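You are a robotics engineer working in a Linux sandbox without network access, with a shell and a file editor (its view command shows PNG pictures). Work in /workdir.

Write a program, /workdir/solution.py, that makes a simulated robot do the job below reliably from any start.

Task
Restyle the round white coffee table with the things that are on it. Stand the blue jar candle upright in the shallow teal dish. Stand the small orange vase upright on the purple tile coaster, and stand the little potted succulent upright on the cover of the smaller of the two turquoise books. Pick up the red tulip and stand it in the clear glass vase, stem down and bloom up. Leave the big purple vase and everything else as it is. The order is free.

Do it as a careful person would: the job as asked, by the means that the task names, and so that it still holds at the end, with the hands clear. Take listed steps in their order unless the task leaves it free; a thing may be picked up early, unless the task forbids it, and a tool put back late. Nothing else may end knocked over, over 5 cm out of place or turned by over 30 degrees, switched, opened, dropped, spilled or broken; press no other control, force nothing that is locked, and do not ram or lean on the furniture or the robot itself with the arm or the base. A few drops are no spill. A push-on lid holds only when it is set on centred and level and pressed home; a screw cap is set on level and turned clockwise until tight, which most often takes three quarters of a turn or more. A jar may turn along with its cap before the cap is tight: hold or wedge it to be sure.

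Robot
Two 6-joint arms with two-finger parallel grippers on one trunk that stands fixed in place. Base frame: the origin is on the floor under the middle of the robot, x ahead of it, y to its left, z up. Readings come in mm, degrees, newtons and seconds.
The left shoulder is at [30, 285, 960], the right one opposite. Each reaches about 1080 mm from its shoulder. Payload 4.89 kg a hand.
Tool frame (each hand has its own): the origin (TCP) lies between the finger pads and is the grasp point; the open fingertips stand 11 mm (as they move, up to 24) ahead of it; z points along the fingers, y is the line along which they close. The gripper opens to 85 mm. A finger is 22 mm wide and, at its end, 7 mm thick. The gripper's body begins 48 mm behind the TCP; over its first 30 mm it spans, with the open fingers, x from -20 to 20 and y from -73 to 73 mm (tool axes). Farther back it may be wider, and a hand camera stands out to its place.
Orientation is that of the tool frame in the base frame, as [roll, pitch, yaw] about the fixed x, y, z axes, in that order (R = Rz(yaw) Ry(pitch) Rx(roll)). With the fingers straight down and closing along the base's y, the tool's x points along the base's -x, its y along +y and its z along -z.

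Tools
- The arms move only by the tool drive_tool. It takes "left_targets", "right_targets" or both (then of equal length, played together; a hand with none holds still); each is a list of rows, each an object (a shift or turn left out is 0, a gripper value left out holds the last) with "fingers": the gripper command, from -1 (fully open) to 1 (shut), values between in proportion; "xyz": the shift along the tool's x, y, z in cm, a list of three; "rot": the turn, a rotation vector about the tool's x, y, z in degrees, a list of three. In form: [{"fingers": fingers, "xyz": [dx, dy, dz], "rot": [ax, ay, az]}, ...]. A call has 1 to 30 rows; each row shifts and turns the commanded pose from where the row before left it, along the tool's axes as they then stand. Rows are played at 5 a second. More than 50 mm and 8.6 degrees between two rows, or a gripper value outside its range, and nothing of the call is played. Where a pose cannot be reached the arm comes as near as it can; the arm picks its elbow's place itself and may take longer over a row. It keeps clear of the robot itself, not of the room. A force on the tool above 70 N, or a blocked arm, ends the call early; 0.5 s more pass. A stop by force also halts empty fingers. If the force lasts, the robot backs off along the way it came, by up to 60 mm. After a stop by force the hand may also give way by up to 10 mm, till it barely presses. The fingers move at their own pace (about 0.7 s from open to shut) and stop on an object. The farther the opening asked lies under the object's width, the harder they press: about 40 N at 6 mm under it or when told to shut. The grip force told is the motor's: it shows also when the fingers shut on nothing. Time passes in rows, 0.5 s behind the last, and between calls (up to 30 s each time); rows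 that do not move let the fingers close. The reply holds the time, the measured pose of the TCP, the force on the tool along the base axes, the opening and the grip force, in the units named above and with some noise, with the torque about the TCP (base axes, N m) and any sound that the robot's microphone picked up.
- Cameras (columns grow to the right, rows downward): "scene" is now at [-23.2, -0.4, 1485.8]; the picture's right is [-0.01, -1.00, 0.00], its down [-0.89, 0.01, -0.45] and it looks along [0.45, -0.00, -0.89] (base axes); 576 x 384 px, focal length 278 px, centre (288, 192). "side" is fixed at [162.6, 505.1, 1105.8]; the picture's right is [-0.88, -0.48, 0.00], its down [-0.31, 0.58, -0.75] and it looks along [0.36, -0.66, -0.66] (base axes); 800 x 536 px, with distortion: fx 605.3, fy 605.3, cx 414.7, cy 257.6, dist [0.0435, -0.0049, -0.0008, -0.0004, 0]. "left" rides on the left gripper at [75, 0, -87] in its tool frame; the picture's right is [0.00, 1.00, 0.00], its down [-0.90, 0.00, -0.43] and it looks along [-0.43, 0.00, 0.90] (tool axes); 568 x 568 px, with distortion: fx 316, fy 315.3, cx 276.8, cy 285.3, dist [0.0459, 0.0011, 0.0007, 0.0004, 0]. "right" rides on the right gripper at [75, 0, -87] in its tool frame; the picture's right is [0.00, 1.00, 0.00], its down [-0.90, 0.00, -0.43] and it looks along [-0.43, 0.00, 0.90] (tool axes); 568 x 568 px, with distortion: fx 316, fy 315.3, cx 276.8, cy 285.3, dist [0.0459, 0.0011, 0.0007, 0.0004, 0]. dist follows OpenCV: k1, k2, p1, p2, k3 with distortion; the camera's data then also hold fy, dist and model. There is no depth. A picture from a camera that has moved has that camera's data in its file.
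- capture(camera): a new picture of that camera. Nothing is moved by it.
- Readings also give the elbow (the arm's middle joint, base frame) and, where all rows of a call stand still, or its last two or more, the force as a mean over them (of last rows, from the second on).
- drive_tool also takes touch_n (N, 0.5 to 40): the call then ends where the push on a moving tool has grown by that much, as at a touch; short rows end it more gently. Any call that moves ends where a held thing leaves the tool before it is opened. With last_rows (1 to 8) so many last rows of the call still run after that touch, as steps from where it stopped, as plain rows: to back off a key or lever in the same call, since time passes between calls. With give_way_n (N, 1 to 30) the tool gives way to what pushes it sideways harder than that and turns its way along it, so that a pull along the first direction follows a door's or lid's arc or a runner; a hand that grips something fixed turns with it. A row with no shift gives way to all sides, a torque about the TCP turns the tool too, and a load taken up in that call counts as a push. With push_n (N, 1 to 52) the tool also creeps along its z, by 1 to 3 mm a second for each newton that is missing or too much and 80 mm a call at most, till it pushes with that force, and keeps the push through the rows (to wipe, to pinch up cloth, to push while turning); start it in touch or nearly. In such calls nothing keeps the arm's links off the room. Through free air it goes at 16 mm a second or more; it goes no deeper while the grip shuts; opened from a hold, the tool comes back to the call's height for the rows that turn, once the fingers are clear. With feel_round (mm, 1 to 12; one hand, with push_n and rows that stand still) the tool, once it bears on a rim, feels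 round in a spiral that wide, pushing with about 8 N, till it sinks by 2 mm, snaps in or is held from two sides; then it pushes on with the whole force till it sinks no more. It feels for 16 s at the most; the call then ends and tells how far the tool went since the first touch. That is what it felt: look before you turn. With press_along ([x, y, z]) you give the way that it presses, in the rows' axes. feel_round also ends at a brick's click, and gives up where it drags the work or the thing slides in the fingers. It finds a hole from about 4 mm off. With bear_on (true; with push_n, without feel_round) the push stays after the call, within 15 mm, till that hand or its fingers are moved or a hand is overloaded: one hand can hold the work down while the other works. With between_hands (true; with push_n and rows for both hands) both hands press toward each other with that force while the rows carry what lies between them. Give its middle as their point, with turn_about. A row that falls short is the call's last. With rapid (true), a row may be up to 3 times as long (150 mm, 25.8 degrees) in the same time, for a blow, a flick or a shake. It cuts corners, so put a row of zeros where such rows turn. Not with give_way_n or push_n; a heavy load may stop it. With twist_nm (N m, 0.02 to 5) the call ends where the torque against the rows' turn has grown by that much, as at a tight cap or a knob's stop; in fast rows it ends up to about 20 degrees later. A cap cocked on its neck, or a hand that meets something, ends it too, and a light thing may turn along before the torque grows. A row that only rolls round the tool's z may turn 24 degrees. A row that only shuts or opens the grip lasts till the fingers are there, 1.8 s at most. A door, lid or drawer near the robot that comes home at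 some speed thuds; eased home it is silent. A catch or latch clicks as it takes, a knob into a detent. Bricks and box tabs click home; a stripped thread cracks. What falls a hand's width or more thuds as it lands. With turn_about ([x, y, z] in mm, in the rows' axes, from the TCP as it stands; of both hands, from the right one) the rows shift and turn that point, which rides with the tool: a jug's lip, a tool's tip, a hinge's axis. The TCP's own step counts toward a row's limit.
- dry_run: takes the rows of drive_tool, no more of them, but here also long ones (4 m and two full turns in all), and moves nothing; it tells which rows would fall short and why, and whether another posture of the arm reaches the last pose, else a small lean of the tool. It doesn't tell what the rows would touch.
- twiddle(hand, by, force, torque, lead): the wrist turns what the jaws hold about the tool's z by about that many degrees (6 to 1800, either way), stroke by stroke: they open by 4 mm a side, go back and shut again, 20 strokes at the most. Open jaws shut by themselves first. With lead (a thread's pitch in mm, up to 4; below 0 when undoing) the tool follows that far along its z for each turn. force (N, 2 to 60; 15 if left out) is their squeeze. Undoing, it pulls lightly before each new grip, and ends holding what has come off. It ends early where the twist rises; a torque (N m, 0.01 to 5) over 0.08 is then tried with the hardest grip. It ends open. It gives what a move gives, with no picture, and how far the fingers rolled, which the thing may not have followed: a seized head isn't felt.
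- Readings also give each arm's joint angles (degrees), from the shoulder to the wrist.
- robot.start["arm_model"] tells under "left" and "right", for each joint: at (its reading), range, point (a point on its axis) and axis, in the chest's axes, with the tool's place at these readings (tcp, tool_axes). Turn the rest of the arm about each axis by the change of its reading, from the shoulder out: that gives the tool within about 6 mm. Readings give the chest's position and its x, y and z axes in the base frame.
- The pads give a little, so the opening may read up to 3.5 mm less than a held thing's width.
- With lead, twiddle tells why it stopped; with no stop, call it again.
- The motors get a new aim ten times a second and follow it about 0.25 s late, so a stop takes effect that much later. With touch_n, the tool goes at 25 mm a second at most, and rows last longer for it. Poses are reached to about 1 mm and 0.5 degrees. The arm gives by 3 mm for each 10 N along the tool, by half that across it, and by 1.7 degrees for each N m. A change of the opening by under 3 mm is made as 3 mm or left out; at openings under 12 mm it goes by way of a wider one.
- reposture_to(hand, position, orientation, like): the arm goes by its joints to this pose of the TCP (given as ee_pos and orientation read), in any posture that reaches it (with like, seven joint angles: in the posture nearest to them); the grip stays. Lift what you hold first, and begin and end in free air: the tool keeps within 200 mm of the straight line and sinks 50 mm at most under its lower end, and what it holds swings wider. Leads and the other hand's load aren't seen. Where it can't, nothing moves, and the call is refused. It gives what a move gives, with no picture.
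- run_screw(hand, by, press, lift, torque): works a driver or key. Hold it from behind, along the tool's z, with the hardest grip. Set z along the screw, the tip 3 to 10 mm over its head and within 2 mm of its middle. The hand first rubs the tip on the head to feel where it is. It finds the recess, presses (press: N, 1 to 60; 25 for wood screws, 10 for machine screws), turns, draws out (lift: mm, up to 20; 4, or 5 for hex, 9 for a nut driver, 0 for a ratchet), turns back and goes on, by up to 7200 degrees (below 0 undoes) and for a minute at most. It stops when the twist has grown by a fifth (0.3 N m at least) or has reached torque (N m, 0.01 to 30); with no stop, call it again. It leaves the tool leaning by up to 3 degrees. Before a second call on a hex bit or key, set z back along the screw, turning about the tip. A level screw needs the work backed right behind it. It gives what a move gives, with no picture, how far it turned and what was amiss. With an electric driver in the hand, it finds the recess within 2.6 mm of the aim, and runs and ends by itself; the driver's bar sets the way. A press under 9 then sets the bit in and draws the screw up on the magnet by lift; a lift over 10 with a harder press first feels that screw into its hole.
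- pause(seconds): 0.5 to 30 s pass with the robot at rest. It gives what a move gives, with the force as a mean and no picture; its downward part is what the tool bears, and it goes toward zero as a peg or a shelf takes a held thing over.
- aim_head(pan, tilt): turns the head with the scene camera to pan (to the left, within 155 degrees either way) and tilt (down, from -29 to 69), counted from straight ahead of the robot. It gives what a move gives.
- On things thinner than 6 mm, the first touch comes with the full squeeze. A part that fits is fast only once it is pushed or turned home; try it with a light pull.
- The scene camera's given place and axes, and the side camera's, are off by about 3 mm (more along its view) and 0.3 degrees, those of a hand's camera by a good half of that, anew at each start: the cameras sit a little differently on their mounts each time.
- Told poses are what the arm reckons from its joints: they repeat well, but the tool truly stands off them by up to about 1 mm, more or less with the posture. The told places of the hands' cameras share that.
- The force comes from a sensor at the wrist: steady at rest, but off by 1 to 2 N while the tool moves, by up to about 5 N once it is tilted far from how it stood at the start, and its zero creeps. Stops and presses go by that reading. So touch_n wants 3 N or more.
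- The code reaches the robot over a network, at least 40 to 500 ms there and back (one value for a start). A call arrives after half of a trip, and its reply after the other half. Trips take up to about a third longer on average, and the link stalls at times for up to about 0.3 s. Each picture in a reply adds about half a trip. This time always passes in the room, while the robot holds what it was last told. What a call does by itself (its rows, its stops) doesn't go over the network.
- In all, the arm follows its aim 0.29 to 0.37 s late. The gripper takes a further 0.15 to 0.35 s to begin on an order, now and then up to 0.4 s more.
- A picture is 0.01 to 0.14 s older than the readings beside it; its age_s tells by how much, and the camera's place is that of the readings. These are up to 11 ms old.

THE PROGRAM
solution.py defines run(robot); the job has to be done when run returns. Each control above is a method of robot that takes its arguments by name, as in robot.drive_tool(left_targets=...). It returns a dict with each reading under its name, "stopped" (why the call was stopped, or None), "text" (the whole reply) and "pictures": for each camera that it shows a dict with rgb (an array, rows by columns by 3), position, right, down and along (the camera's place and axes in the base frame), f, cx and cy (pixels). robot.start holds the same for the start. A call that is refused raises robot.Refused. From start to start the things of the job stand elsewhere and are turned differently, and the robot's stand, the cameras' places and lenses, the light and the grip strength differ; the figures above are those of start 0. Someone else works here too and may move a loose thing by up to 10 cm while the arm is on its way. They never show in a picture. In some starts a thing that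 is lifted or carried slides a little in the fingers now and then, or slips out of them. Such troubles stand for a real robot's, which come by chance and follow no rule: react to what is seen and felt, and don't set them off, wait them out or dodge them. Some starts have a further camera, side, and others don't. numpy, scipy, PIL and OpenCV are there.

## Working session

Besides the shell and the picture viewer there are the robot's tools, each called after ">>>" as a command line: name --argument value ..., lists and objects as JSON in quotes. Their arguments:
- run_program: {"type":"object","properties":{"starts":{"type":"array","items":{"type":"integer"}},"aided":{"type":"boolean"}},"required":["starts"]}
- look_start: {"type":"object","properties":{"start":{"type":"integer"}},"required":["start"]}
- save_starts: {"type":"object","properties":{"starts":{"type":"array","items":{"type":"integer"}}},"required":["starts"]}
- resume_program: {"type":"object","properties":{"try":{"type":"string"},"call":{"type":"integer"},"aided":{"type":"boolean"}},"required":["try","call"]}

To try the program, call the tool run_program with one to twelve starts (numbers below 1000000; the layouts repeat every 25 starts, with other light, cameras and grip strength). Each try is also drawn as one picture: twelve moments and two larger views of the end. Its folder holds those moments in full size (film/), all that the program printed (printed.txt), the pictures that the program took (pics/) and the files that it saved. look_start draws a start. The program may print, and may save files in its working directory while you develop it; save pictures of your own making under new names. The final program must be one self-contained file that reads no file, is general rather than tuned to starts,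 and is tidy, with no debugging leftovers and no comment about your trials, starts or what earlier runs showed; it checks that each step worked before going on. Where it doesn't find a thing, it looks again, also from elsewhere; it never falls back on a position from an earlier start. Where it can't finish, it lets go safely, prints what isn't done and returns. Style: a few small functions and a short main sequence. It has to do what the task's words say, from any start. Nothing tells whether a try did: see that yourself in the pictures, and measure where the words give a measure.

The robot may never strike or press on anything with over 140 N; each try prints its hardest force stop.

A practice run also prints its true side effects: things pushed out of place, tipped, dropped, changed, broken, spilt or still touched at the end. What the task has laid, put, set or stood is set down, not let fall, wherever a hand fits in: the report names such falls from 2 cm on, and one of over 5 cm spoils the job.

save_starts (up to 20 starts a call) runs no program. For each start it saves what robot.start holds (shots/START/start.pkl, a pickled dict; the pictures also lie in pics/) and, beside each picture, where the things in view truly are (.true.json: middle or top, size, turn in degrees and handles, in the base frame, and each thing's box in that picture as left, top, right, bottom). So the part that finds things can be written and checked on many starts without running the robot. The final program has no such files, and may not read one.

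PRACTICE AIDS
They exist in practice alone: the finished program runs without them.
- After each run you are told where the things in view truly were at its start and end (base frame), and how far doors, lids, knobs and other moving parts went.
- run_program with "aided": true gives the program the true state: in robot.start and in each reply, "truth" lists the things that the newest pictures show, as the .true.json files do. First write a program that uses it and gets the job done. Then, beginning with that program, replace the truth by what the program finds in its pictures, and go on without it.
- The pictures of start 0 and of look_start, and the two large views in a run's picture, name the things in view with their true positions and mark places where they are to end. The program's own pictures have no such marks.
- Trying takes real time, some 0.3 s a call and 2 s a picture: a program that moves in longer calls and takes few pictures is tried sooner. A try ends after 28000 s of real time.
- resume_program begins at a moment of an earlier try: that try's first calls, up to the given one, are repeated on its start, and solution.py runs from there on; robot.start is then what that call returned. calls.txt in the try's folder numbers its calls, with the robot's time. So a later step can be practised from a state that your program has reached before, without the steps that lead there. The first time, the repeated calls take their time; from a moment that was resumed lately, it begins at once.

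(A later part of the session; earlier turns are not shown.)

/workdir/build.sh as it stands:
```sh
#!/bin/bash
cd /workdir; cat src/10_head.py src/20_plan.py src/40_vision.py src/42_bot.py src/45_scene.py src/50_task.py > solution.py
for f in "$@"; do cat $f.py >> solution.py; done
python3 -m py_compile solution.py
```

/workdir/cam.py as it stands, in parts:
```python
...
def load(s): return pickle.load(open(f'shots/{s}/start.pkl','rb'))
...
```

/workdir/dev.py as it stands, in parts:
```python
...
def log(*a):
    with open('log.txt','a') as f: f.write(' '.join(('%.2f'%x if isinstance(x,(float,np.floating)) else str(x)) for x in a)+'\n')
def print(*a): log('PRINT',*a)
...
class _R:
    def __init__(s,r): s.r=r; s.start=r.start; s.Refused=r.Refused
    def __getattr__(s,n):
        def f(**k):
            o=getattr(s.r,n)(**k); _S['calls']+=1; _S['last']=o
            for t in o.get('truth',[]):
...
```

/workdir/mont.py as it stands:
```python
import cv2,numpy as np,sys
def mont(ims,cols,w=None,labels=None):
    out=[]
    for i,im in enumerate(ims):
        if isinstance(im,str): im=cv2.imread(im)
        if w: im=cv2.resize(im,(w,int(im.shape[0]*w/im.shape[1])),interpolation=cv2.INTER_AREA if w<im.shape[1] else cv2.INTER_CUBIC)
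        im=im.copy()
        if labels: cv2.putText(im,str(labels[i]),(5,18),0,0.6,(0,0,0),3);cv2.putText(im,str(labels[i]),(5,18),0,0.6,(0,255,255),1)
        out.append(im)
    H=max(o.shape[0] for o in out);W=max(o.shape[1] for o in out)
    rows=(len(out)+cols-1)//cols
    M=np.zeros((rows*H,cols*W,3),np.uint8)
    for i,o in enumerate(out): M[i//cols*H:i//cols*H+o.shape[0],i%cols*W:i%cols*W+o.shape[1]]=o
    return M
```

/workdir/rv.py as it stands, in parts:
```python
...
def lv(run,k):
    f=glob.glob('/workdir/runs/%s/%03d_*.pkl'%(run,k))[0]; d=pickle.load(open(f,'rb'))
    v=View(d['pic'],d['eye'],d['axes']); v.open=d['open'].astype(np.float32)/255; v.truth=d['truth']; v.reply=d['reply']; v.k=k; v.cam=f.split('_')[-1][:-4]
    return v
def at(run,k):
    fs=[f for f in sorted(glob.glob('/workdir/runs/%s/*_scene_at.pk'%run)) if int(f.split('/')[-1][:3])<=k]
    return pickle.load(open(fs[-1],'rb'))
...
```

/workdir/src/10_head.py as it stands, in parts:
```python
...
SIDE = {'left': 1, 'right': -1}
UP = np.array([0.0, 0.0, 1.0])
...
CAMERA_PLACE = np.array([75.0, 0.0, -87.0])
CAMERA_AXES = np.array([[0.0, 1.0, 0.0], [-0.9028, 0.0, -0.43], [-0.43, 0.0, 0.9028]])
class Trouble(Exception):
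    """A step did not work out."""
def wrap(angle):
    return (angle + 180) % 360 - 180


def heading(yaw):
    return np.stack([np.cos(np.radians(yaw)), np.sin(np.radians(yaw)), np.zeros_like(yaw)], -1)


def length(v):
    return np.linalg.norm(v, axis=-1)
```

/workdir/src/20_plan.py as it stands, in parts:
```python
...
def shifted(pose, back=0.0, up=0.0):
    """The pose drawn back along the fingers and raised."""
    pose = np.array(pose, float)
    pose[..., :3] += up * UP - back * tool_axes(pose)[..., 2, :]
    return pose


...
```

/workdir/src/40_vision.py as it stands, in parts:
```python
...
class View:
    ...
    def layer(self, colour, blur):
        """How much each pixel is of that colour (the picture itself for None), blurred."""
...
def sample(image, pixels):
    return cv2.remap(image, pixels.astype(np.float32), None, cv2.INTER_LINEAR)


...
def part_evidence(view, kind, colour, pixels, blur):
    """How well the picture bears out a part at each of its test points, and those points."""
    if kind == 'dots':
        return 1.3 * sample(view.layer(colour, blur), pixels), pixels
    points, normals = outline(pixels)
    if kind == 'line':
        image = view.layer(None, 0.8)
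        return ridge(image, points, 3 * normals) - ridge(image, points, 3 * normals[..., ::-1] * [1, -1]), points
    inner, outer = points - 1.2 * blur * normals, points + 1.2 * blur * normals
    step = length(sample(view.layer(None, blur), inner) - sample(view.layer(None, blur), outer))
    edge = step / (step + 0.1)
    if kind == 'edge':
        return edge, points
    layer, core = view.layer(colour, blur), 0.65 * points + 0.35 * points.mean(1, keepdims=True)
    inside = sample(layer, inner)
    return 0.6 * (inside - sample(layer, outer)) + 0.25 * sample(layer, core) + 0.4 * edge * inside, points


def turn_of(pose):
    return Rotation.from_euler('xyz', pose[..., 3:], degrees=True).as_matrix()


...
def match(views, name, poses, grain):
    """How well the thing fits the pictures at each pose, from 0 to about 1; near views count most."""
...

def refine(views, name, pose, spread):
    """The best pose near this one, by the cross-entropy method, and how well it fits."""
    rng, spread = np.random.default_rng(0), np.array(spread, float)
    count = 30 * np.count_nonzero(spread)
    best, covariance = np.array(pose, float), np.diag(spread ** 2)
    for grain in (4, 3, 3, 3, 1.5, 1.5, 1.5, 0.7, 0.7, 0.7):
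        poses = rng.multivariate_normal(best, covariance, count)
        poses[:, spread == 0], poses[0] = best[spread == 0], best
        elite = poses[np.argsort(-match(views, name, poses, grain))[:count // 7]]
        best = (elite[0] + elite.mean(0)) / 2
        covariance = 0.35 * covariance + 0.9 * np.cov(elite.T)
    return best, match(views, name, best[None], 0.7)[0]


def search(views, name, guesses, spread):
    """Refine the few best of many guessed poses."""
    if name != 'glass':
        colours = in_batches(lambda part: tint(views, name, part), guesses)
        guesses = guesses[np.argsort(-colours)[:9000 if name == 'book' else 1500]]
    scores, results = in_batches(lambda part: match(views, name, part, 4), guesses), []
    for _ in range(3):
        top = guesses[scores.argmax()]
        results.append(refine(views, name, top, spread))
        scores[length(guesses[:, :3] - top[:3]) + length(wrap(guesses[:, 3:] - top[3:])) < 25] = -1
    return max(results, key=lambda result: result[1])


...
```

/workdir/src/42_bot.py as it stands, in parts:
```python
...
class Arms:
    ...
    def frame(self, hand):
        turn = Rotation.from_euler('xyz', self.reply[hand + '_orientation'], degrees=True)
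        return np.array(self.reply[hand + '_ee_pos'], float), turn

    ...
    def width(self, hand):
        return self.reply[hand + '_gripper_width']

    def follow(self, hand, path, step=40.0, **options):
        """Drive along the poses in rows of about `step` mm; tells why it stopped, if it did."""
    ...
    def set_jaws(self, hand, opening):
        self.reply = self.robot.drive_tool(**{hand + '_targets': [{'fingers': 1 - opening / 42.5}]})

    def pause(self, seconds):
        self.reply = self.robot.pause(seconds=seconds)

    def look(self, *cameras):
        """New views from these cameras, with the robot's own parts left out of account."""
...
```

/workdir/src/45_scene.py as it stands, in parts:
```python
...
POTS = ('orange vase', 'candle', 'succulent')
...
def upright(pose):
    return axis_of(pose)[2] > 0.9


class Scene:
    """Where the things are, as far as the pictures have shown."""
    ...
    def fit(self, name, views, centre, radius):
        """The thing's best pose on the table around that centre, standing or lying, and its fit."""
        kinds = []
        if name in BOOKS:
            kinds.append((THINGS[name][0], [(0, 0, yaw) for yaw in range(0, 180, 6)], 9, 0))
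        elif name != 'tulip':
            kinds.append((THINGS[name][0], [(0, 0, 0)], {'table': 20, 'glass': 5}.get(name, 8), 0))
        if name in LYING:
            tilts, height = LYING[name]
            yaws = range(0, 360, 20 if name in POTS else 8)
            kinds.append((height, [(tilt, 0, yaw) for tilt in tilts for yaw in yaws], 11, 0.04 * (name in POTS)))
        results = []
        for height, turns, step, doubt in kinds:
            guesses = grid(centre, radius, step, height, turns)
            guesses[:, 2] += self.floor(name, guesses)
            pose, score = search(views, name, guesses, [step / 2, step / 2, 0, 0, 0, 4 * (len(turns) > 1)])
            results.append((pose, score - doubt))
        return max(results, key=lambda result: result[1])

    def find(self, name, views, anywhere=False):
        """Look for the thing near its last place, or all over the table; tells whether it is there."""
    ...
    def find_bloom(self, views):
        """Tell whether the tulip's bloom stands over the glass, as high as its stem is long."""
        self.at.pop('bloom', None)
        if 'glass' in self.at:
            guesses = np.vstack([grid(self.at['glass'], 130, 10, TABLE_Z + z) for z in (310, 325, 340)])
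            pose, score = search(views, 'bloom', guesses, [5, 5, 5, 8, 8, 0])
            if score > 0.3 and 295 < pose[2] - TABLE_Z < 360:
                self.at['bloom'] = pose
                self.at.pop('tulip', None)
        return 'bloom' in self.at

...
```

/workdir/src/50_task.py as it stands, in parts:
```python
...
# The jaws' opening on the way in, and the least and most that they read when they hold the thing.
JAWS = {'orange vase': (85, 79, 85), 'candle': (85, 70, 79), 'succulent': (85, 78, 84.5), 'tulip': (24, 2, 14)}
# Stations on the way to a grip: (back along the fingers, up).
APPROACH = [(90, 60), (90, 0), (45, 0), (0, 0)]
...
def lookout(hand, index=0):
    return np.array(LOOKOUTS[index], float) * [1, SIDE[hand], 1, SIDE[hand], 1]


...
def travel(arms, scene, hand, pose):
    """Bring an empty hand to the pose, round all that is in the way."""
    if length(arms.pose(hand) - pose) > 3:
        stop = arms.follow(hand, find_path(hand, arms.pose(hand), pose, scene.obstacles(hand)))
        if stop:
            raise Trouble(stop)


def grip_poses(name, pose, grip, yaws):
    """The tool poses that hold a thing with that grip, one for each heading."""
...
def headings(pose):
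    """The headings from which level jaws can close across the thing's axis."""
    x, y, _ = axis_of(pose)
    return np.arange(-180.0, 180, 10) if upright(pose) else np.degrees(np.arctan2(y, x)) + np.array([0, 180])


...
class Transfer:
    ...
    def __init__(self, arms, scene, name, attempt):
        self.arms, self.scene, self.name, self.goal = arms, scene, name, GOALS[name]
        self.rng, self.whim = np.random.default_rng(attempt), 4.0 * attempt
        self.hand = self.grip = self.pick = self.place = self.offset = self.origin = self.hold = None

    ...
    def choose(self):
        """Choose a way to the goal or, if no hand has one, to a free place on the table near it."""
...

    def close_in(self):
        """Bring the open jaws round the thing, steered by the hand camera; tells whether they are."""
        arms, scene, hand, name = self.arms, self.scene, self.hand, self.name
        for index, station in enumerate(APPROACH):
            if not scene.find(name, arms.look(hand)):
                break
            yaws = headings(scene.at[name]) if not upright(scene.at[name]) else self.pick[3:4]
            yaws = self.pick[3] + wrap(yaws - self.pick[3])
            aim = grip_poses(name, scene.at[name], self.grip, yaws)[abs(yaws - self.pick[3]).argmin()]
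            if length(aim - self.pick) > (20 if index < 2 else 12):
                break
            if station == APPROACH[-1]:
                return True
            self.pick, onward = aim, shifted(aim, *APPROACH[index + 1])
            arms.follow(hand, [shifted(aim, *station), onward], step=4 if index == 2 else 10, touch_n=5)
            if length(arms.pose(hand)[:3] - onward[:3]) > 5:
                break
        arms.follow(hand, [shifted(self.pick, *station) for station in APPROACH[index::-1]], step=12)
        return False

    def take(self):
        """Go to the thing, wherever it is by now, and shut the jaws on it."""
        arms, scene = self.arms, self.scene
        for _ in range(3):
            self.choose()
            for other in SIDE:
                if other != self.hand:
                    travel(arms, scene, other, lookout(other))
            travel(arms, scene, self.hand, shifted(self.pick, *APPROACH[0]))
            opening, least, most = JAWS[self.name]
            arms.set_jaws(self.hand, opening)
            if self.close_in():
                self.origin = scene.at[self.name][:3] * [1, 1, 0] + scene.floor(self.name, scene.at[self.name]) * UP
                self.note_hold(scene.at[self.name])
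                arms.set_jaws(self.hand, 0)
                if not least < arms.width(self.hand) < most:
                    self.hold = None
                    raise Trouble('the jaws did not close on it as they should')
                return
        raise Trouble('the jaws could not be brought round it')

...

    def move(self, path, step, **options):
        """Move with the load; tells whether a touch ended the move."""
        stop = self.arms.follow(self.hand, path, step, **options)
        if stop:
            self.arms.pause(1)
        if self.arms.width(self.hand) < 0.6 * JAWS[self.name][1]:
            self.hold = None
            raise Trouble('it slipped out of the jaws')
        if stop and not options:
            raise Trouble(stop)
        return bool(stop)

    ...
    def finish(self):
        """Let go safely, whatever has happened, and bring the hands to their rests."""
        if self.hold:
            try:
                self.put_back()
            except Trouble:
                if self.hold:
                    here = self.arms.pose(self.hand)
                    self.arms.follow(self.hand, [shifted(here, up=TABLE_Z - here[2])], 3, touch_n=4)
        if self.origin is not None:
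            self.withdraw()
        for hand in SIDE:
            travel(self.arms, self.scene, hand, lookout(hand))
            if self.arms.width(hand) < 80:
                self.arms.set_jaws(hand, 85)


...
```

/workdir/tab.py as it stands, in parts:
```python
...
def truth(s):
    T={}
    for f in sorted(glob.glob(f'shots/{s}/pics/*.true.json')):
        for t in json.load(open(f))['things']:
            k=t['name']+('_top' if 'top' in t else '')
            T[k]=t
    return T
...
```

```bash
cd /workdir && ls runs/006_start9 | head -50 | tr '\n' ' '; cat > a.py <<'E'
from rv import *
for run in ['005_start1','006_start5','006_start9','006_start10']:
    print(run)
    for f in sorted(glob.glob('runs/%s/*.pkl'%run)):
        pic,T,r=pickle.load(open(f,'rb'))
        if f.split('/')[-1].split('_')[1] not in SIDE: continue
        axes=np.array([pic['right'],pic['down'],pic['along']]); R=axes.T@CAMERA_AXES; p=pic['position']-R@CAMERA_PLACE
        for t in T:
            if 'centre' in t and t['name'] in ('small orange vase','jar candle','succulent') and length(np.array(t['centre'])-p)<45:
                d=np.array(t['centre'])-p; y=R[:,1]; a=np.cross(y,UP)
                print('  ',f.split('/')[-1],t['name'],'ahead %.1f side %.1f up %.1f'%(d@a,d@y,d[2]),'tilt',t['tilt'])
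E
python3 a.py
```

```text
01_scene_start.pkl 02_left_start.pkl 03_right_start.pkl 04_left_orange_vase_90.pkl 05_left_orange_vase_45.pkl 06_left_orange_vase_shut.pkl 07_left_orange_vase_lift.pkl 08_left_orange_vase_carry.pkl 09_left_orange_vase_carry.pkl 10_left_orange_vase_carry.pkl 11_scene_orange_vase_over.pkl 12_left_orange_vase_down.pkl 13_left_orange_vase_placed.pkl 14_left_candle_90.pkl 15_left_candle_45.pkl 16_left_candle_shut.pkl 17_left_candle_lift.pkl 18_left_candle_carry.pkl 19_left_candle_carry.pkl 20_left_candle_carry.pkl 21_scene_candle_over.pkl 22_left_candle_down.pkl 23_left_candle_placed.pkl 24_right_succulent_90.pkl 25_right_succulent_45.pkl 26_right_succulent_shut.pkl 27_right_succulent_lift.pkl 28_right_succulent_carry.pkl 29_scene_succulent_lost.pkl 30_right_succulent_lost.pkl 31_right_succulent_90.pkl 32_right_succulent_45.pkl 33_right_succulent_shut.pkl 34_right_succulent_lift.pkl 35_right_succulent_carry.pkl 36_right_succulent_carry.pkl 37_right_succulent_carry.pkl 38_scene_succulent_over.pkl 39_right_succulent_down.pkl 40_right_succulent_placed.pkl calls.txt film film.png log.txt pics printed.txt solution.py 005_start1
   08_left_orange_vase_shut.pkl small orange vase ahead 5.6 side 0.5 up 0.1 tilt 0
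   09_left_orange_vase_lift.pkl small orange vase ahead 5.1 side 0.1 up -0.2 tilt 0
   10_left_orange_vase_carry.pkl small orange vase ahead 6.3 side 0.7 up -0.3 tilt 0
   11_left_orange_vase_carry.pkl small orange vase ahead 5.0 side -0.0 up 0.3 tilt 4
   12_left_orange_vase_carry.pkl small orange vase ahead 5.5 side 0.2 up 0.9 tilt 4
   14_left_orange_vase_down.pkl small orange vase ahead 5.6 side -0.0 up 0.6 tilt 4
   18_right_candle_shut.pkl jar candle ahead 2.0 side -0.5 up -13.5 tilt 0
   19_right_candle_lift.pkl jar candle ahead 0.5 side -0.6 up -40.3 tilt 1
   20_right_candle_carry.pkl jar candle ahead 1.0 side -0.5 up -40.4 tilt 1
   21_right_candle_carry.pkl jar candle ahead 0.7 side 0.1 up -40.7 tilt 1
   22_right_candle_carry.pkl jar candle ahead 1.2 side -0.7 up -40.5 tilt 1
   24_right_candle_down.pkl jar candle ahead 0.8 side -0.1 up -40.0 tilt 0
   27_right_succulent_45.pkl succulent ahead 30.3 side -1.4 up -33.2 tilt 0
   28_right_succulent_shut.pkl succulent ahead 0.2 side -0.9 up -2.3 tilt 0
   29_right_succulent_lift.pkl succulent ahead 0.2 side -0.5 up -1.7 tilt 0
   30_right_succulent_carry.pkl succulent ahead 1.7 side -1.3 up -5.6 tilt 0
   31_right_succulent_carry.pkl succulent ahead 2.8 side -0.5 up -11.6 tilt 1
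   32_right_succulent_carry.pkl succulent ahead 3.2 side -0.9 up -11.5 tilt 2
   34_right_succulent_down.pkl succulent ahead 3.2 side -1.4 up -12.3 tilt 2
006_start5
   06_left_orange_vase_shut.pkl small orange vase ahead 1.6 side -1.0 up -0.1 tilt 0
   07_left_orange_vase_lift.pkl small orange vase ahead 1.7 side -0.5 up 0.1 tilt 0
   08_left_orange_vase_carry.pkl small orange vase ahead 1.8 side -0.9 up -0.5 tilt 0
   09_left_orange_vase_carry.pkl small orange vase ahead 1.7 side -0.4 up -0.2 tilt 0
   10_left_orange_vase_carry.pkl small orange vase ahead 1.9 side -0.4 up -0.3 tilt 0
   12_left_orange_vase_down.pkl small orange vase ahead 1.3 side -0.0 up -0.1 tilt 0
   18_left_candle_shut.pkl jar candle ahead -1.2 side -1.1 up -12.1 tilt 0
   19_left_candle_lift.pkl jar candle ahead -0.4 side -0.9 up -11.7 tilt 0
   20_left_candle_carry.pkl jar candle ahead -0.8 side -1.0 up -11.7 tilt 0
   21_left_candle_carry.pkl jar candle ahead -1.0 side -0.5 up -11.4 tilt 0
   22_left_candle_carry.pkl jar candle ahead -1.3 side -1.4 up -11.6 tilt 0
   24_left_candle_down.pkl jar candle ahead -1.6 side -1.2 up -11.1 tilt 0
   28_right_succulent_shut.pkl succulent ahead 2.3 side 0.9 up -2.4 tilt 0
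   29_right_succulent_lift.pkl succulent ahead 3.7 side 1.2 up -9.3 tilt 1
   30_right_succulent_carry.pkl succulent ahead 2.8 side 1.3 up -8.8 tilt 1
   31_right_succulent_carry.pkl succulent ahead 1.9 side 1.0 up -8.9 tilt 1
   32_right_succulent_carry.pkl succulent ahead 2.7 side 0.8 up -8.8 tilt 1
   34_right_succulent_down.pkl succulent ahead 1.7 side 0.1 up -9.1 tilt 1
006_start9
   06_left_orange_vase_shut.pkl small orange vase ahead 3.5 side 1.0 up 0.1 tilt 0
   07_left_orange_vase_lift.pkl small orange vase ahead 3.5 side 1.3 up 0.6 tilt 0
   08_left_orange_vase_carry.pkl small orange vase ahead 4.4 side 0.9 up 0.1 tilt 0
   09_left_orange_vase_carry.pkl small orange vase ahead 4.1 side 1.2 up -0.1 tilt 0
   10_left_orange_vase_carry.pkl small orange vase ahead 4.5 side 1.2 up 0.3 tilt 0
   12_left_orange_vase_down.pkl small orange vase ahead 4.5 side 0.6 up -0.3 tilt 0
   16_left_candle_shut.pkl jar candle ahead 0.6 side 1.7 up -13.2 tilt 0
   17_left_candle_lift.pkl jar candle ahead 0.9 side 1.3 up -12.4 tilt 0
   18_left_candle_carry.pkl jar candle ahead 0.2 side 1.1 up -12.5 tilt 0
   19_left_candle_carry.pkl jar candle ahead 0.4 side 1.4 up -12.2 tilt 0
   20_left_candle_carry.pkl jar candle ahead 0.7 side 0.7 up -13.0 tilt 0
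   22_left_candle_down.pkl jar candle ahead 0.7 side 0.8 up -12.5 tilt 0
   26_right_succulent_shut.pkl succulent ahead 0.7 side -1.7 up -2.0 tilt 0
   27_right_succulent_lift.pkl succulent ahead 0.3 side -0.9 up -1.6 tilt 0
   33_right_succulent_shut.pkl succulent ahead 3.2 side -1.2 up -1.8 tilt 0
   34_right_succulent_lift.pkl succulent ahead 2.5 side -0.9 up -1.6 tilt 1
   35_right_succulent_carry.pkl succulent ahead 3.8 side -0.1 up -3.9 tilt 1
   36_right_succulent_carry.pkl succulent ahead 3.5 side 0.9 up -4.0 tilt 1
   37_right_succulent_carry.pkl succulent ahead 4.2 side 0.4 up -10.5 tilt 2
   39_right_succulent_down.pkl succulent ahead 4.1 side 0.5 up -10.6 tilt 2
006_start10
   08_left_orange_vase_shut.pkl small orange vase ahead 3.8 side 0.5 up 0.3 tilt 0
   09_left_orange_vase_lift.pkl small orange vase ahead 3.3 side 0.6 up 0.7 tilt 0
   10_left_orange_vase_carry.pkl small orange vase ahead 4.0 side 0.5 up 1.0 tilt 0
   11_left_orange_vase_carry.pkl small orange vase ahead 3.5 side 1.5 up 0.8 tilt 0
   12_left_orange_vase_carry.pkl small orange vase ahead 3.1 side 1.0 up 0.1 tilt 0
   14_left_orange_vase_down.pkl small orange vase ahead 3.1 side 0.4 up 0.5 tilt 0
   18_left_candle_shut.pkl jar candle ahead -0.2 side -1.6 up -12.6 tilt 0
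   19_left_candle_lift.pkl jar candle ahead -0.3 side -1.7 up -11.8 tilt 0
   25_left_candle_shut.pkl jar candle ahead 1.3 side 0.0 up -13.3 tilt 0
   26_left_candle_lift.pkl jar candle ahead 1.7 side -0.6 up -12.8 tilt 0
   27_left_candle_carry.pkl jar candle ahead 2.0 side -0.6 up -12.5 tilt 0
   28_left_candle_carry.pkl jar candle ahead 1.3 side -0.7 up -13.0 tilt 0
   29_left_candle_carry.pkl jar candle ahead 1.1 side 0.2 up -12.9 tilt 0
   31_left_candle_down.pkl jar candle ahead 2.0 side 0.1 up -18.1 tilt 0
   34_right_succulent_45.pkl succulent ahead 30.7 side 0.2 up -32.7 tilt 0
   35_right_succulent_shut.pkl succulent ahead -1.1 side 1.0 up -2.1 tilt 0
   36_right_succulent_lift.pkl succulent ahead -0.6 side 1.4 up -1.4 tilt 0
   41_right_succulent_45.pkl succulent ahead 30.7 side -0.2 up -32.4 tilt 0
   42_right_succulent_shut.pkl succulent ahead 0.6 side 0.2 up -0.4 tilt 0
   43_right_succulent_lift.pkl succulent ahead 0.8 side 0.7 up -27.3 tilt 0
   49_right_succulent_shut.pkl succulent ahead 0.1 side 0.5 up -2.0 tilt 0
   50_right_succulent_lift.pkl succulent ahead 0.6 side 0.0 up -2.0 tilt 0
   51_right_succulent_carry.pkl succulent ahead 1.1 side -1.0 up -1.5 tilt 0
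   52_right_succulent_carry.pkl succulent ahead 1.5 side -1.9 up -1.8 tilt 0
   53_right_succulent_carry.pkl succulent ahead 1.8 side -1.3 up -2.0 tilt 0
   55_right_succulent_down.pkl succulent ahead 1.0 side -1.7 up -1.7 tilt 0
```

```bash
cd /workdir && python3 - <<'E'
import re
p='src/40_vision.py'; s=open(p).read()
s=s.replace("""        return 1.3 * sample(view.layer(colour, blur), pixels), pixels
""","""        share = sample(view.layer(colour, blur), pixels)
        return share / (share + 0.5), pixels
""")
old=s[s.index('def refine('):s.index('def search(')]
new='''def refine(views, name, pose, steps):
    """The best pose near this one, by the cross-entropy method, and how well it fits.

    The pose may change along each row of `steps`, by about as much as that row is long.
    """
    rng, steps = np.random.default_rng(0), steps[steps.any(1)]
    best, covariance = np.zeros(len(steps)), np.eye(len(steps))
    for grain in (4, 3, 3, 3, 1.5, 1.5, 1.5, 0.7, 0.7, 0.7):
        trials = np.vstack([best, rng.multivariate_normal(best, covariance, 30 * len(steps))])
        elite = trials[np.argsort(-match(views, name, pose + trials @ steps, grain))[:len(trials) // 7]]
        best = (elite[0] + elite.mean(0)) / 2
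        covariance = 0.35 * covariance + 0.9 * np.cov(elite.T)
    pose = pose + best @ steps
    return pose, match(views, name, pose[None], 0.7)[0]


'''
s=s.replace(old,new)
s=s.replace("def search(views, name, guesses, spread):","def search(views, name, guesses, steps):").replace("refine(views, name, top, spread)","refine(views, name, top, steps)")
open(p,'w').write(s)
p='src/45_scene.py'; s=open(p).read()
s=s.replace("[step / 2, step / 2, 0, 0, 0, 4 * (len(turns) > 1)])","np.diag([step / 2, step / 2, 0, 0, 0, 4 * (len(turns) > 1)]))")
s=s.replace("[5, 5, 5, 8, 8, 0])","np.diag([5, 5, 5, 8, 8, 0]))")
open(p,'w').write(s)
E
cat > a.py <<'E'
from rv import *
for run,ks in [('009_start2',[85,86,87]),('009_start3',[66,67,68,72,73,83])]:
    for k in ks:
        v=lv(run,k); sc=Scene(); sc.at=at(run,k); p0=sc.at['tulip']
        t=time.time(); p,s=sc.fit('tulip',[v],p0,125)
        print(k,p0,p,'%.2f'%s,p[:3]-v.truth['red tulip']['centre'],'prior %.2f'%match([v],'tulip',p0[None],.7)[0],'%.1f'%(time.time()-t))
# plain match at the last station
import re
for run in ['009_start2','009_start3']:
    L=open('runs/%s/log.txt'%run).read().split('\n'); prev=None; n=0
    for l in L:
        if l.startswith('CHOOSE'): n=0
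        m=re.match(r'    fit (orange vase|candle|succulent) \[(\d+)\] \[(.*?)\]',l)
        if m:
            n+=1; p=np.array(m[3].split(),float)
            if n==4:
                v=lv(run,int(m[2])); print(run,m[1],m[2],[round(float(match([v],m[1],prev[None],g)[0]),2) for g in (.7,1.5,3)])
            prev=p
E
python3 a.py
```

```text
85 [454.2  24.7 421.  -87.    0.  180.3] [453.6  22.  421.  -87.    0.  180.6] 0.53 [-2.4 -4.   0. ] prior 0.51 0.5
86 [454.2  24.7 421.  -87.    0.  180.3] [453.1  25.5 421.  -87.    0.  180.4] 0.53 [-2.9 -0.5  0. ] prior 0.52 0.4
87 [454.2  24.7 421.  -87.    0.  180.3] [453.5  24.1 421.  -87.    0.  180.8] 0.53 [-2.5 -1.9  0. ] prior 0.51 0.4
66 [406.2  27.5 421.  -87.    0.  180.2] [402.5  30.6 421.  -87.    0.  180.1] 0.52 [-3.5 -0.4  0. ] prior 0.41 0.4
67 [406.2  27.5 421.  -87.    0.  180.2] [403.7  31.4 421.  -87.    0.  180.4] 0.55 [-2.3  0.4  0. ] prior 0.51 0.4
68 [406.2  27.5 421.  -87.    0.  180.2] [402.3  31.8 421.  -87.    0.  181. ] 0.52 [-3.7  0.8  0. ] prior 0.41 0.4
72 [405.1  26.6 421.  -87.    0.  180.1] [402.5  30.5 421.  -87.    0.  180.2] 0.52 [-3.5 -0.5  0. ] prior 0.44 0.4
73 [405.1  26.6 421.  -87.    0.  180.1] [443.6   6.9 421.   87.    0.   12.2] 0.52 [ 37.6 -24.1   0. ] prior 0.54 0.4
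83 [406.   26.6 421.  -87.    0.  180.2] [404.1  29.2 421.  -87.    0.  180.7] 0.52 [-1.9 -1.8  0. ] prior 0.48 0.4
009_start2 orange vase 9 [0.46, 0.6, 0.7]
009_start2 orange vase 16 [0.56, 0.68, 0.74]
009_start2 orange vase 23 [0.51, 0.64, 0.71]
009_start2 candle 39 [0.32, 0.51, 0.58]
009_start2 succulent 55 [0.39, 0.45, 0.53]
009_start2 succulent 60 [0.4, 0.45, 0.52]
009_start2 succulent 67 [0.39, 0.45, 0.54]
009_start2 succulent 72 [0.34, 0.44, 0.52]
009_start3 orange vase 7 [0.34, 0.46, 0.57]
009_start3 orange vase 12 [0.36, 0.46, 0.55]
009_start3 orange vase 19 [0.56, 0.68, 0.75]
009_start3 candle 35 [0.43, 0.51, 0.54]
009_start3 succulent 53 [0.33, 0.46, 0.59]
```

```bash
cd /workdir && python3 - <<'E'
p='src/50_task.py'; s=open(p).read()
old=s[s.index('    def close_in(self):'):s.index('    def move(self')]
new='''    def close_in(self):
        """Bring the open jaws round the thing, steered by the hand camera; tells whether they are."""
        arms, scene, hand, name = self.arms, self.scene, self.hand, self.name
        for index, station in enumerate(APPROACH[:-1]):
            if not scene.find(name, arms.look(hand)):
                break
            yaws = self.pick[3:4] if upright(scene.at[name]) else headings(scene.at[name])
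            yaws = self.pick[3] + wrap(yaws - self.pick[3])
            aim = grip_poses(name, scene.at[name], self.grip, yaws)[abs(yaws - self.pick[3]).argmin()]
            if length(aim - self.pick) > (20 if index < 2 else 12):
                break
            self.pick, onward = aim, shifted(aim, *APPROACH[index + 1])
            arms.follow(hand, [shifted(aim, *station), onward], step=4 if index == 2 else 10, touch_n=5)
            if length(arms.pose(hand)[:3] - onward[:3]) > 5:
                break
        else:
            if match(arms.look(hand), name, scene.at[name][None], 3)[0] > 0.3:
                return True
        arms.follow(hand, [shifted(self.pick, *station) for station in APPROACH[index::-1]], step=12)
        return False

    def take(self):
        """Go to the thing, wherever it is by now, and shut the jaws on it."""
        arms, scene, name = self.arms, self.scene, self.name
        opening, least, most = JAWS[name]
        for _ in range(3):
            self.choose()
            for other in SIDE:
                if other != self.hand:
                    travel(arms, scene, other, lookout(other))
            travel(arms, scene, self.hand, shifted(self.pick, *APPROACH[0]))
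            arms.set_jaws(self.hand, opening)
            if self.close_in():
                break
            if not scene.find(name, arms.look('scene', *SIDE), anywhere=True):
                raise Trouble('it is not to be seen')
        else:
            raise Trouble('the jaws could not be brought round it')
        self.gripped = True
        arms.set_jaws(self.hand, 0)
        if not least < arms.width(self.hand) < most:
            raise Trouble('the jaws did not close on it as they should')
        self.note_hold(scene.at[name])
        if name in POTS:
            self.hold[0][1] = 0

    def note_hold(self, pose):
        position, turn = self.arms.frame(self.hand)
        self.hold = turn.inv().apply(pose[:3] - position), turn.inv().as_matrix() @ turn_of(pose)
        self.scene.at[self.name] = pose

    def held_pose(self, twist=(0, 0, 0)):
        """The pose of the load if it sits as last seen, but for a twist about the tool's axes."""
        position, turn = self.arms.frame(self.hand)
        turn = turn * Rotation.from_rotvec(twist, degrees=True)
        angles = Rotation.from_matrix(turn.as_matrix() @ self.hold[1]).as_euler('xyz', degrees=True)
        return np.r_[position + turn.apply(self.hold[0]), angles]

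    def check_hold(self, views):
        """See how the thing now sits in the jaws; tells how far it has slid."""
        expected = self.held_pose()
        sink, ahead = np.r_[-UP, 0, 0, 0], np.r_[heading(self.arms.pose(self.hand)[3]), 0, 0, 0]
        steps = [3 * sink, 0.7 * ahead]
        if self.name == 'tulip':
            steps = [3 * sink, 3 * ahead] + [wrap(self.held_pose(twist) - expected) for twist in 5 * np.eye(3)]
        pose, score = search(views, self.name, expected + np.outer(np.arange(-4, 40, 4), sink), np.array(steps))
        self.note_hold(pose if score > 0.2 else expected)
        return length(self.scene.at[self.name][:3] - expected[:3])

'''
s=s.replace(old,new)
s=s.replace("self.hand = self.grip = self.pick = self.place = self.offset = self.origin = self.hold = None","self.hand = self.grip = self.pick = self.place = self.offset = self.hold = None\n        self.gripped = False")
s=s.replace("if self.origin is not None:","if self.gripped:")
s=s.replace("'orange vase': (85, 79, 85)","'orange vase': (85, 79, 86)").replace("'succulent': (85, 78, 84.5)","'succulent': (85, 78, 86)")
open(p,'w').write(s)
p='dev.py'; s=open(p).read()
s=s.replace("def __init__(s,r): s.r=r; s.start=r.start; s.Refused=r.Refused","""def __init__(s,r):
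        s.r=r; s.start=r.start; s.Refused=r.Refused
        if 'left' not in r.start.get('pictures',{}) or 'right' not in r.start.get('pictures',{}):
            s.start=dict(r.pause(seconds=.5)); s.start['pictures']={h:r.capture(camera=h)['pictures'][h] for h in SIDE}""")
open(p,'w').write(s)
E
./build.sh dev; sed -n 176,179p runs/009_start2/calls.txt | cut -c1-100; grep -n "SURVEY" runs/009_start3/log.txt | head -5; grep -B1 "SURVEY.*succulent" runs/009_start3/log.txt | head -2
```

```text
176 317.9 s drive_tool
177 322.3 s drive_tool
178 322.5 s capture
179 322.7 s capture
3:SURVEY t 5.10 pic 3 cpu 9 missing [] done [] 
33:SURVEY t 63.00 pic 15 cpu 6 missing [] done [] 
60:SURVEY t 112.60 pic 31 cpu 6 missing [] done ['orange vase'] 
87:SURVEY t 161.20 pic 47 cpu 4 missing [] done ['orange vase', 'candle'] 
124:SURVEY t 238.20 pic 65 cpu 7 missing [] done ['orange vase', 'candle', 'succulent'] 
  #138 238.20 r [ 449.6 -399.2  899.9   54.9   27.1] F [-1.7, 1.0, 2.2] w 85.20 
SURVEY t 238.20 pic 65 cpu 7 missing [] done ['orange vase', 'candle', 'succulent'] 
```

>>> resume_program --try "009_start2" --call 177 --aided true

```text
start 2: the program ran to its end; ended at 576 s after 141 calls; force stops 0; side effects: none; picture: runs/010_start2/film.png
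truly, at the start (base frame, mm): jar candle middle [571.0, 4.0, 444.0], turned 56.0 degrees; teal dish middle [565.0, 141.0, 418.0], turned -90.0 degrees; small orange vase middle [850.0, 131.0, 502.0], turned -90.0 degrees; tile coaster middle [616.0, 315.0, 408.0], turned -106.0 degrees; succulent middle [730.0, -234.0, 454.0], turned -90.0 degrees; Sea Glass book middle [855.0, 151.0, 445.0], turned -94.0 degrees; red tulip middle [456.0, 26.0, 421.0], turned -90.0 degrees; glass vase middle [612.0, -204.0, 512.0], turned -2.0 degrees; purple vase middle [850.0, -90.0, 540.0], turned -90.0 degrees; flowering branch middle [853.0, -68.0, 676.0], turned -90.0 degrees; Coastal Houses book middle [820.0, 171.0, 419.0], turned -88.0 degrees
truly, at the end (base frame, mm): jar candle middle [567.0, 142.0, 450.0], turned 56.0 degrees; teal dish middle [565.0, 141.0, 418.0], turned -90.0 degrees; small orange vase middle [616.0, 320.0, 462.0], turned -87.0 degrees; tile coaster middle [616.0, 315.0, 408.0], turned -106.0 degrees; succulent middle [822.0, 97.0, 506.0], turned 140.0 degrees; Sea Glass book middle [855.0, 151.0, 445.0], turned -94.0 degrees; red tulip middle [623.0, -221.0, 587.0], turned -28.0 degrees
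```

```bash
cd /workdir && cut -c1-170 runs/010_start2/log.txt | head -70
```

```text
  #1 325.00 l [450.1 400.1 900.3 -54.8  27.1] F [-0.2, 0.4, -0.4] w 84.80 
  #2 326.00 r [ 450.1 -400.4  900.5   55.    27.1] F [0.8, 1.0, 0.9] w 85.30 
    fit coaster [1, 2, 3] [619.7 312.2 408.    0.    0.    0. ] 0.21 err [ 3.7 -2.8  0. ] tilt 0 r350
    fit orange vase [1, 2, 3] [622.4 316.9 450.    0.    0.    0. ] 0.57 err [  6.4  -3.1 -12. ] tilt 0 BIG r350
  #6 339.40 l [418.8 169.1 959.4 -20.2  20. ] F [0.3, 0.1, -0.7] w 84.80 
  #8 341.90 l [450.1 400.8 898.9 -54.7  27.4] F [0.2, -0.1, -1.4] w 84.80 
    fit coaster [1, 2, 3, 4] [618.9 315.3 408.    0.    0.    0. ] 0.20 err [2.9 0.3 0. ] tilt 0 r350
  #9 344.60 r [ 420.  -169.   958.4   20.    20. ] F [0.5, -0.8, 0.7] w 85.30 
  #11 347.10 r [ 450.1 -400.1  899.9   55.1   27.3] F [0.6, 0.5, 0.9] w 85.30 
    fit coaster [1, 2, 3, 4, 5] [618.8 315.7 408.    0.    0.    0. ] 0.21 err [2.8 0.7 0. ] tilt 0 r350
  #12 349.30 l [540.4 519.1 900.1 -80.   26.8] F [-0.4, 0.6, -1.3] w 84.80 
  #14 351.20 l [449.8 400.7 899.3 -55.1  26.9] F [-0.6, 0.3, -0.8] w 84.80 
    fit coaster [1, 2, 3, 4, 5, 6] [618.8 312.2 408.    0.    0.    0. ] 0.20 err [ 2.8 -2.8  0. ] tilt 0 r350
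  #15 353.70 r [ 539.7 -520.9  899.9   80.2   26.9] F [1.5, 0.0, 0.3] w 85.30 
  #17 355.50 r [ 450.3 -399.1  899.9   54.6   26.6] F [1.3, -0.3, 1.3] w 85.30 
    fit coaster [1, 2, 3, 4, 5, 6, 7] [618.9 312.3 408.    0.    0.    0. ] 0.19 err [ 2.9 -2.7  0. ] tilt 0 r350
SURVEY t 355.50 pic 7 cpu 14 missing ['coaster'] done ['candle', 'succulent'] 
    fit coaster [8, 9, 10] [619.6 312.7 408.    0.    0.    0. ] 0.22 err [ 3.6 -2.3  0. ] tilt 0 r350
    fit orange vase [8, 9, 10] [622.5 317.  450.    0.    0.    0. ] 0.59 err [  6.5  -3.  -12. ] tilt 0 BIG r125
  #21 365.90 l [419.6 169.8 961.5 -19.8  20. ] F [-0.2, 0.3, -0.2] w 84.80 
  #23 368.50 l [450.7 400.4 899.8 -55.3  27.3] F [-0.5, 0.2, -0.8] w 84.80 
    fit coaster [8, 9, 10, 11] [619.6 313.3 408.    0.    0.    0. ] 0.19 err [ 3.6 -1.7  0. ] tilt 0 r350
  #24 371.10 r [ 419.  -170.4  960.7   20.2   20. ] F [0.8, 0.5, 1.7] w 85.30 
  #26 373.40 r [ 450.5 -399.9  899.    55.    27.7] F [1.4, 0.5, 0.5] w 85.30 
    fit coaster [8, 9, 10, 11, 12] [618.8 317.8 408.    0.    0.    0. ] 0.20 err [2.8 2.8 0. ] tilt 0 r350
  #27 375.70 l [540.  519.7 899.1 -79.8  27. ] F [-0.5, 0.6, -0.5] w 84.80 
  #29 377.60 l [450.3 400.3 899.8 -55.   26.7] F [0.0, 0.8, -1.0] w 84.80 
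    fit coaster [8, 9, 10, 11, 12, 13] [619.  312.3 408.    0.    0.    0. ] 0.19 err [ 3.  -2.7  0. ] tilt 0 r350
  #30 380.00 r [ 539.6 -519.6  899.8   80.2   26.7] F [0.8, -0.6, 0.3] w 85.30 
  #32 381.90 r [ 450.5 -399.5  899.7   54.6   26.9] F [0.9, 0.8, 0.3] w 85.30 
    fit coaster [8, 9, 10, 11, 12, 13, 14] [ 452.7 -132.7  408.     0.     0.     0. ] 0.18 err [-163.3 -447.7    0. ] tilt 0 BIG r350
SURVEY t 381.90 pic 14 cpu 10 missing ['coaster'] done ['candle', 'succulent'] 
    fit coaster [15, 16, 17] [620.  312.9 408.    0.    0.    0. ] 0.21 err [ 4.  -2.1  0. ] tilt 0 r350
    fit orange vase [15, 16, 17] [622.5 317.1 450.    0.    0.    0. ] 0.59 err [  6.5  -2.9 -12. ] tilt 0 BIG r125
  #36 391.70 l [419.3 170.4 961.7 -20.1  19.9] F [0.0, 0.0, -0.7] w 84.80 
  #38 394.00 l [450.2 399.4 899.1 -54.8  27.5] F [-0.2, 0.2, -0.5] w 84.80 
    fit coaster [15, 16, 17, 18] [619.9 313.3 408.    0.    0.    0. ] 0.19 err [ 3.9 -1.7  0. ] tilt 0 r350
  #39 396.60 r [ 419.7 -169.8  960.9   20.1   20. ] F [0.5, 0.1, 0.6] w 85.30 
  #41 399.00 r [ 450.  -400.3  898.8   54.9   27.4] F [1.1, 0.3, 1.5] w 85.30 
    fit coaster [15, 16, 17, 18, 19] [619.1 318.1 408.    0.    0.    0. ] 0.20 err [3.1 3.1 0. ] tilt 0 r350
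  #42 401.30 l [540.3 519.6 900.2 -80.3  26.8] F [-0.2, 1.1, -0.8] w 84.80 
  #44 403.20 l [450.3 399.9 899.4 -54.8  27. ] F [-0.2, 0.3, -1.0] w 84.80 
    fit coaster [15, 16, 17, 18, 19, 20] [619.3 312.1 408.    0.    0.    0. ] 0.19 err [ 3.3 -2.9  0. ] tilt 0 r350
  #45 405.60 r [ 540.8 -519.5  899.9   80.2   26.9] F [1.6, -0.4, -0.2] w 85.30 
  #47 407.40 r [ 449.3 -400.1  899.8   55.1   26.8] F [0.6, 0.1, -0.1] w 85.30 
    fit coaster [15, 16, 17, 18, 19, 20, 21] [ 453.2 -131.9  408.     0.     0.     0. ] 0.19 err [-162.8 -446.9    0. ] tilt 0 BIG r350
SURVEY t 407.40 pic 21 cpu 9 missing ['coaster'] done ['candle', 'succulent'] 
    fit coaster [22, 23, 24] [620.2 313.1 408.    0.    0.    0. ] 0.21 err [ 4.2 -1.9  0. ] tilt 0 r350
    fit orange vase [22, 23, 24] [622.6 317.5 450.    0.    0.    0. ] 0.59 err [  6.6  -2.5 -12. ] tilt 0 BIG r125
  #51 417.60 l [420.5 170.3 960.  -19.9  19.9] F [0.1, 0.0, -0.2] w 84.80 
  #53 419.90 l [449.8 399.4 898.5 -55.2  27.3] F [-0.2, 0.5, -0.5] w 84.80 
    fit coaster [22, 23, 24, 25] [620.1 314.2 408.    0.    0.    0. ] 0.20 err [ 4.1 -0.8  0. ] tilt 0 r350
  #54 422.60 r [ 420.7 -170.3  961.    19.8   20. ] F [0.8, 0.2, 0.2] w 85.30 
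  #56 424.80 r [ 450.4 -399.   898.4   55.2   27.4] F [1.6, -0.1, 0.9] w 85.30 
    fit coaster [22, 23, 24, 25, 26] [619.7 316.6 408.    0.    0.    0. ] 0.21 err [3.7 1.6 0. ] tilt 0 r350
  #57 427.20 l [540.5 519.8 900.  -79.9  27. ] F [0.2, 0.5, -0.9] w 84.80 
  #59 429.10 l [449.4 401.1 899.3 -55.   27.1] F [-0.2, 0.3, -0.2] w 84.80 
    fit coaster [22, 23, 24, 25, 26, 27] [619.4 312.8 408.    0.    0.    0. ] 0.20 err [ 3.4 -2.2  0. ] tilt 0 r350
  #60 431.60 r [ 539.8 -520.3  899.7   80.    27.1] F [1.5, 0.6, -0.1] w 85.30 
  #62 433.70 r [ 450.  -400.1  899.5   54.8   26.9] F [0.8, -0.3, 1.4] w 85.30 
    fit coaster [22, 23, 24, 25, 26, 27, 28] [619.7 313.2 408.    0.    0.    0. ] 0.19 err [ 3.7 -1.8  0. ] tilt 0 r350
SURVEY t 433.70 pic 28 cpu 10 missing ['coaster'] done ['candle', 'succulent'] 
    fit coaster [29, 30, 31] [620.4 312.8 408.    0.    0.    0. ] 0.21 err [ 4.4 -2.2  0. ] tilt 0 r350
    fit orange vase [29, 30, 31] [622.8 317.2 450.    0.    0.    0. ] 0.59 err [  6.8  -2.8 -12. ] tilt 0 BIG r125
  #66 444.20 l [419.8 169.5 960.4 -20.1  19.9] F [0.4, -0.4, -0.6] w 84.80 
  #68 446.80 l [449.7 400.  899.2 -54.8  27.3] F [-0.5, 0.7, -0.8] w 84.80 
    fit coaster [29, 30, 31, 32] [618.9 316.  408.    0.    0.    0. ] 0.20 err [2.9 1.  0. ] tilt 0 r350
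  #69 449.40 r [ 419.9 -169.7  959.8   20.    20.1] F [0.6, 1.0, 1.1] w 85.30 
  #71 451.70 r [ 450.1 -399.3  899.    54.8   27.3] F [1.1, 0.3, 0.5] w 85.30 
    fit coaster [29, 30, 31, 32, 33] [618.9 316.3 408.    0.    0.    0. ] 0.21 err [2.9 1.3 0. ] tilt 0 r350
```

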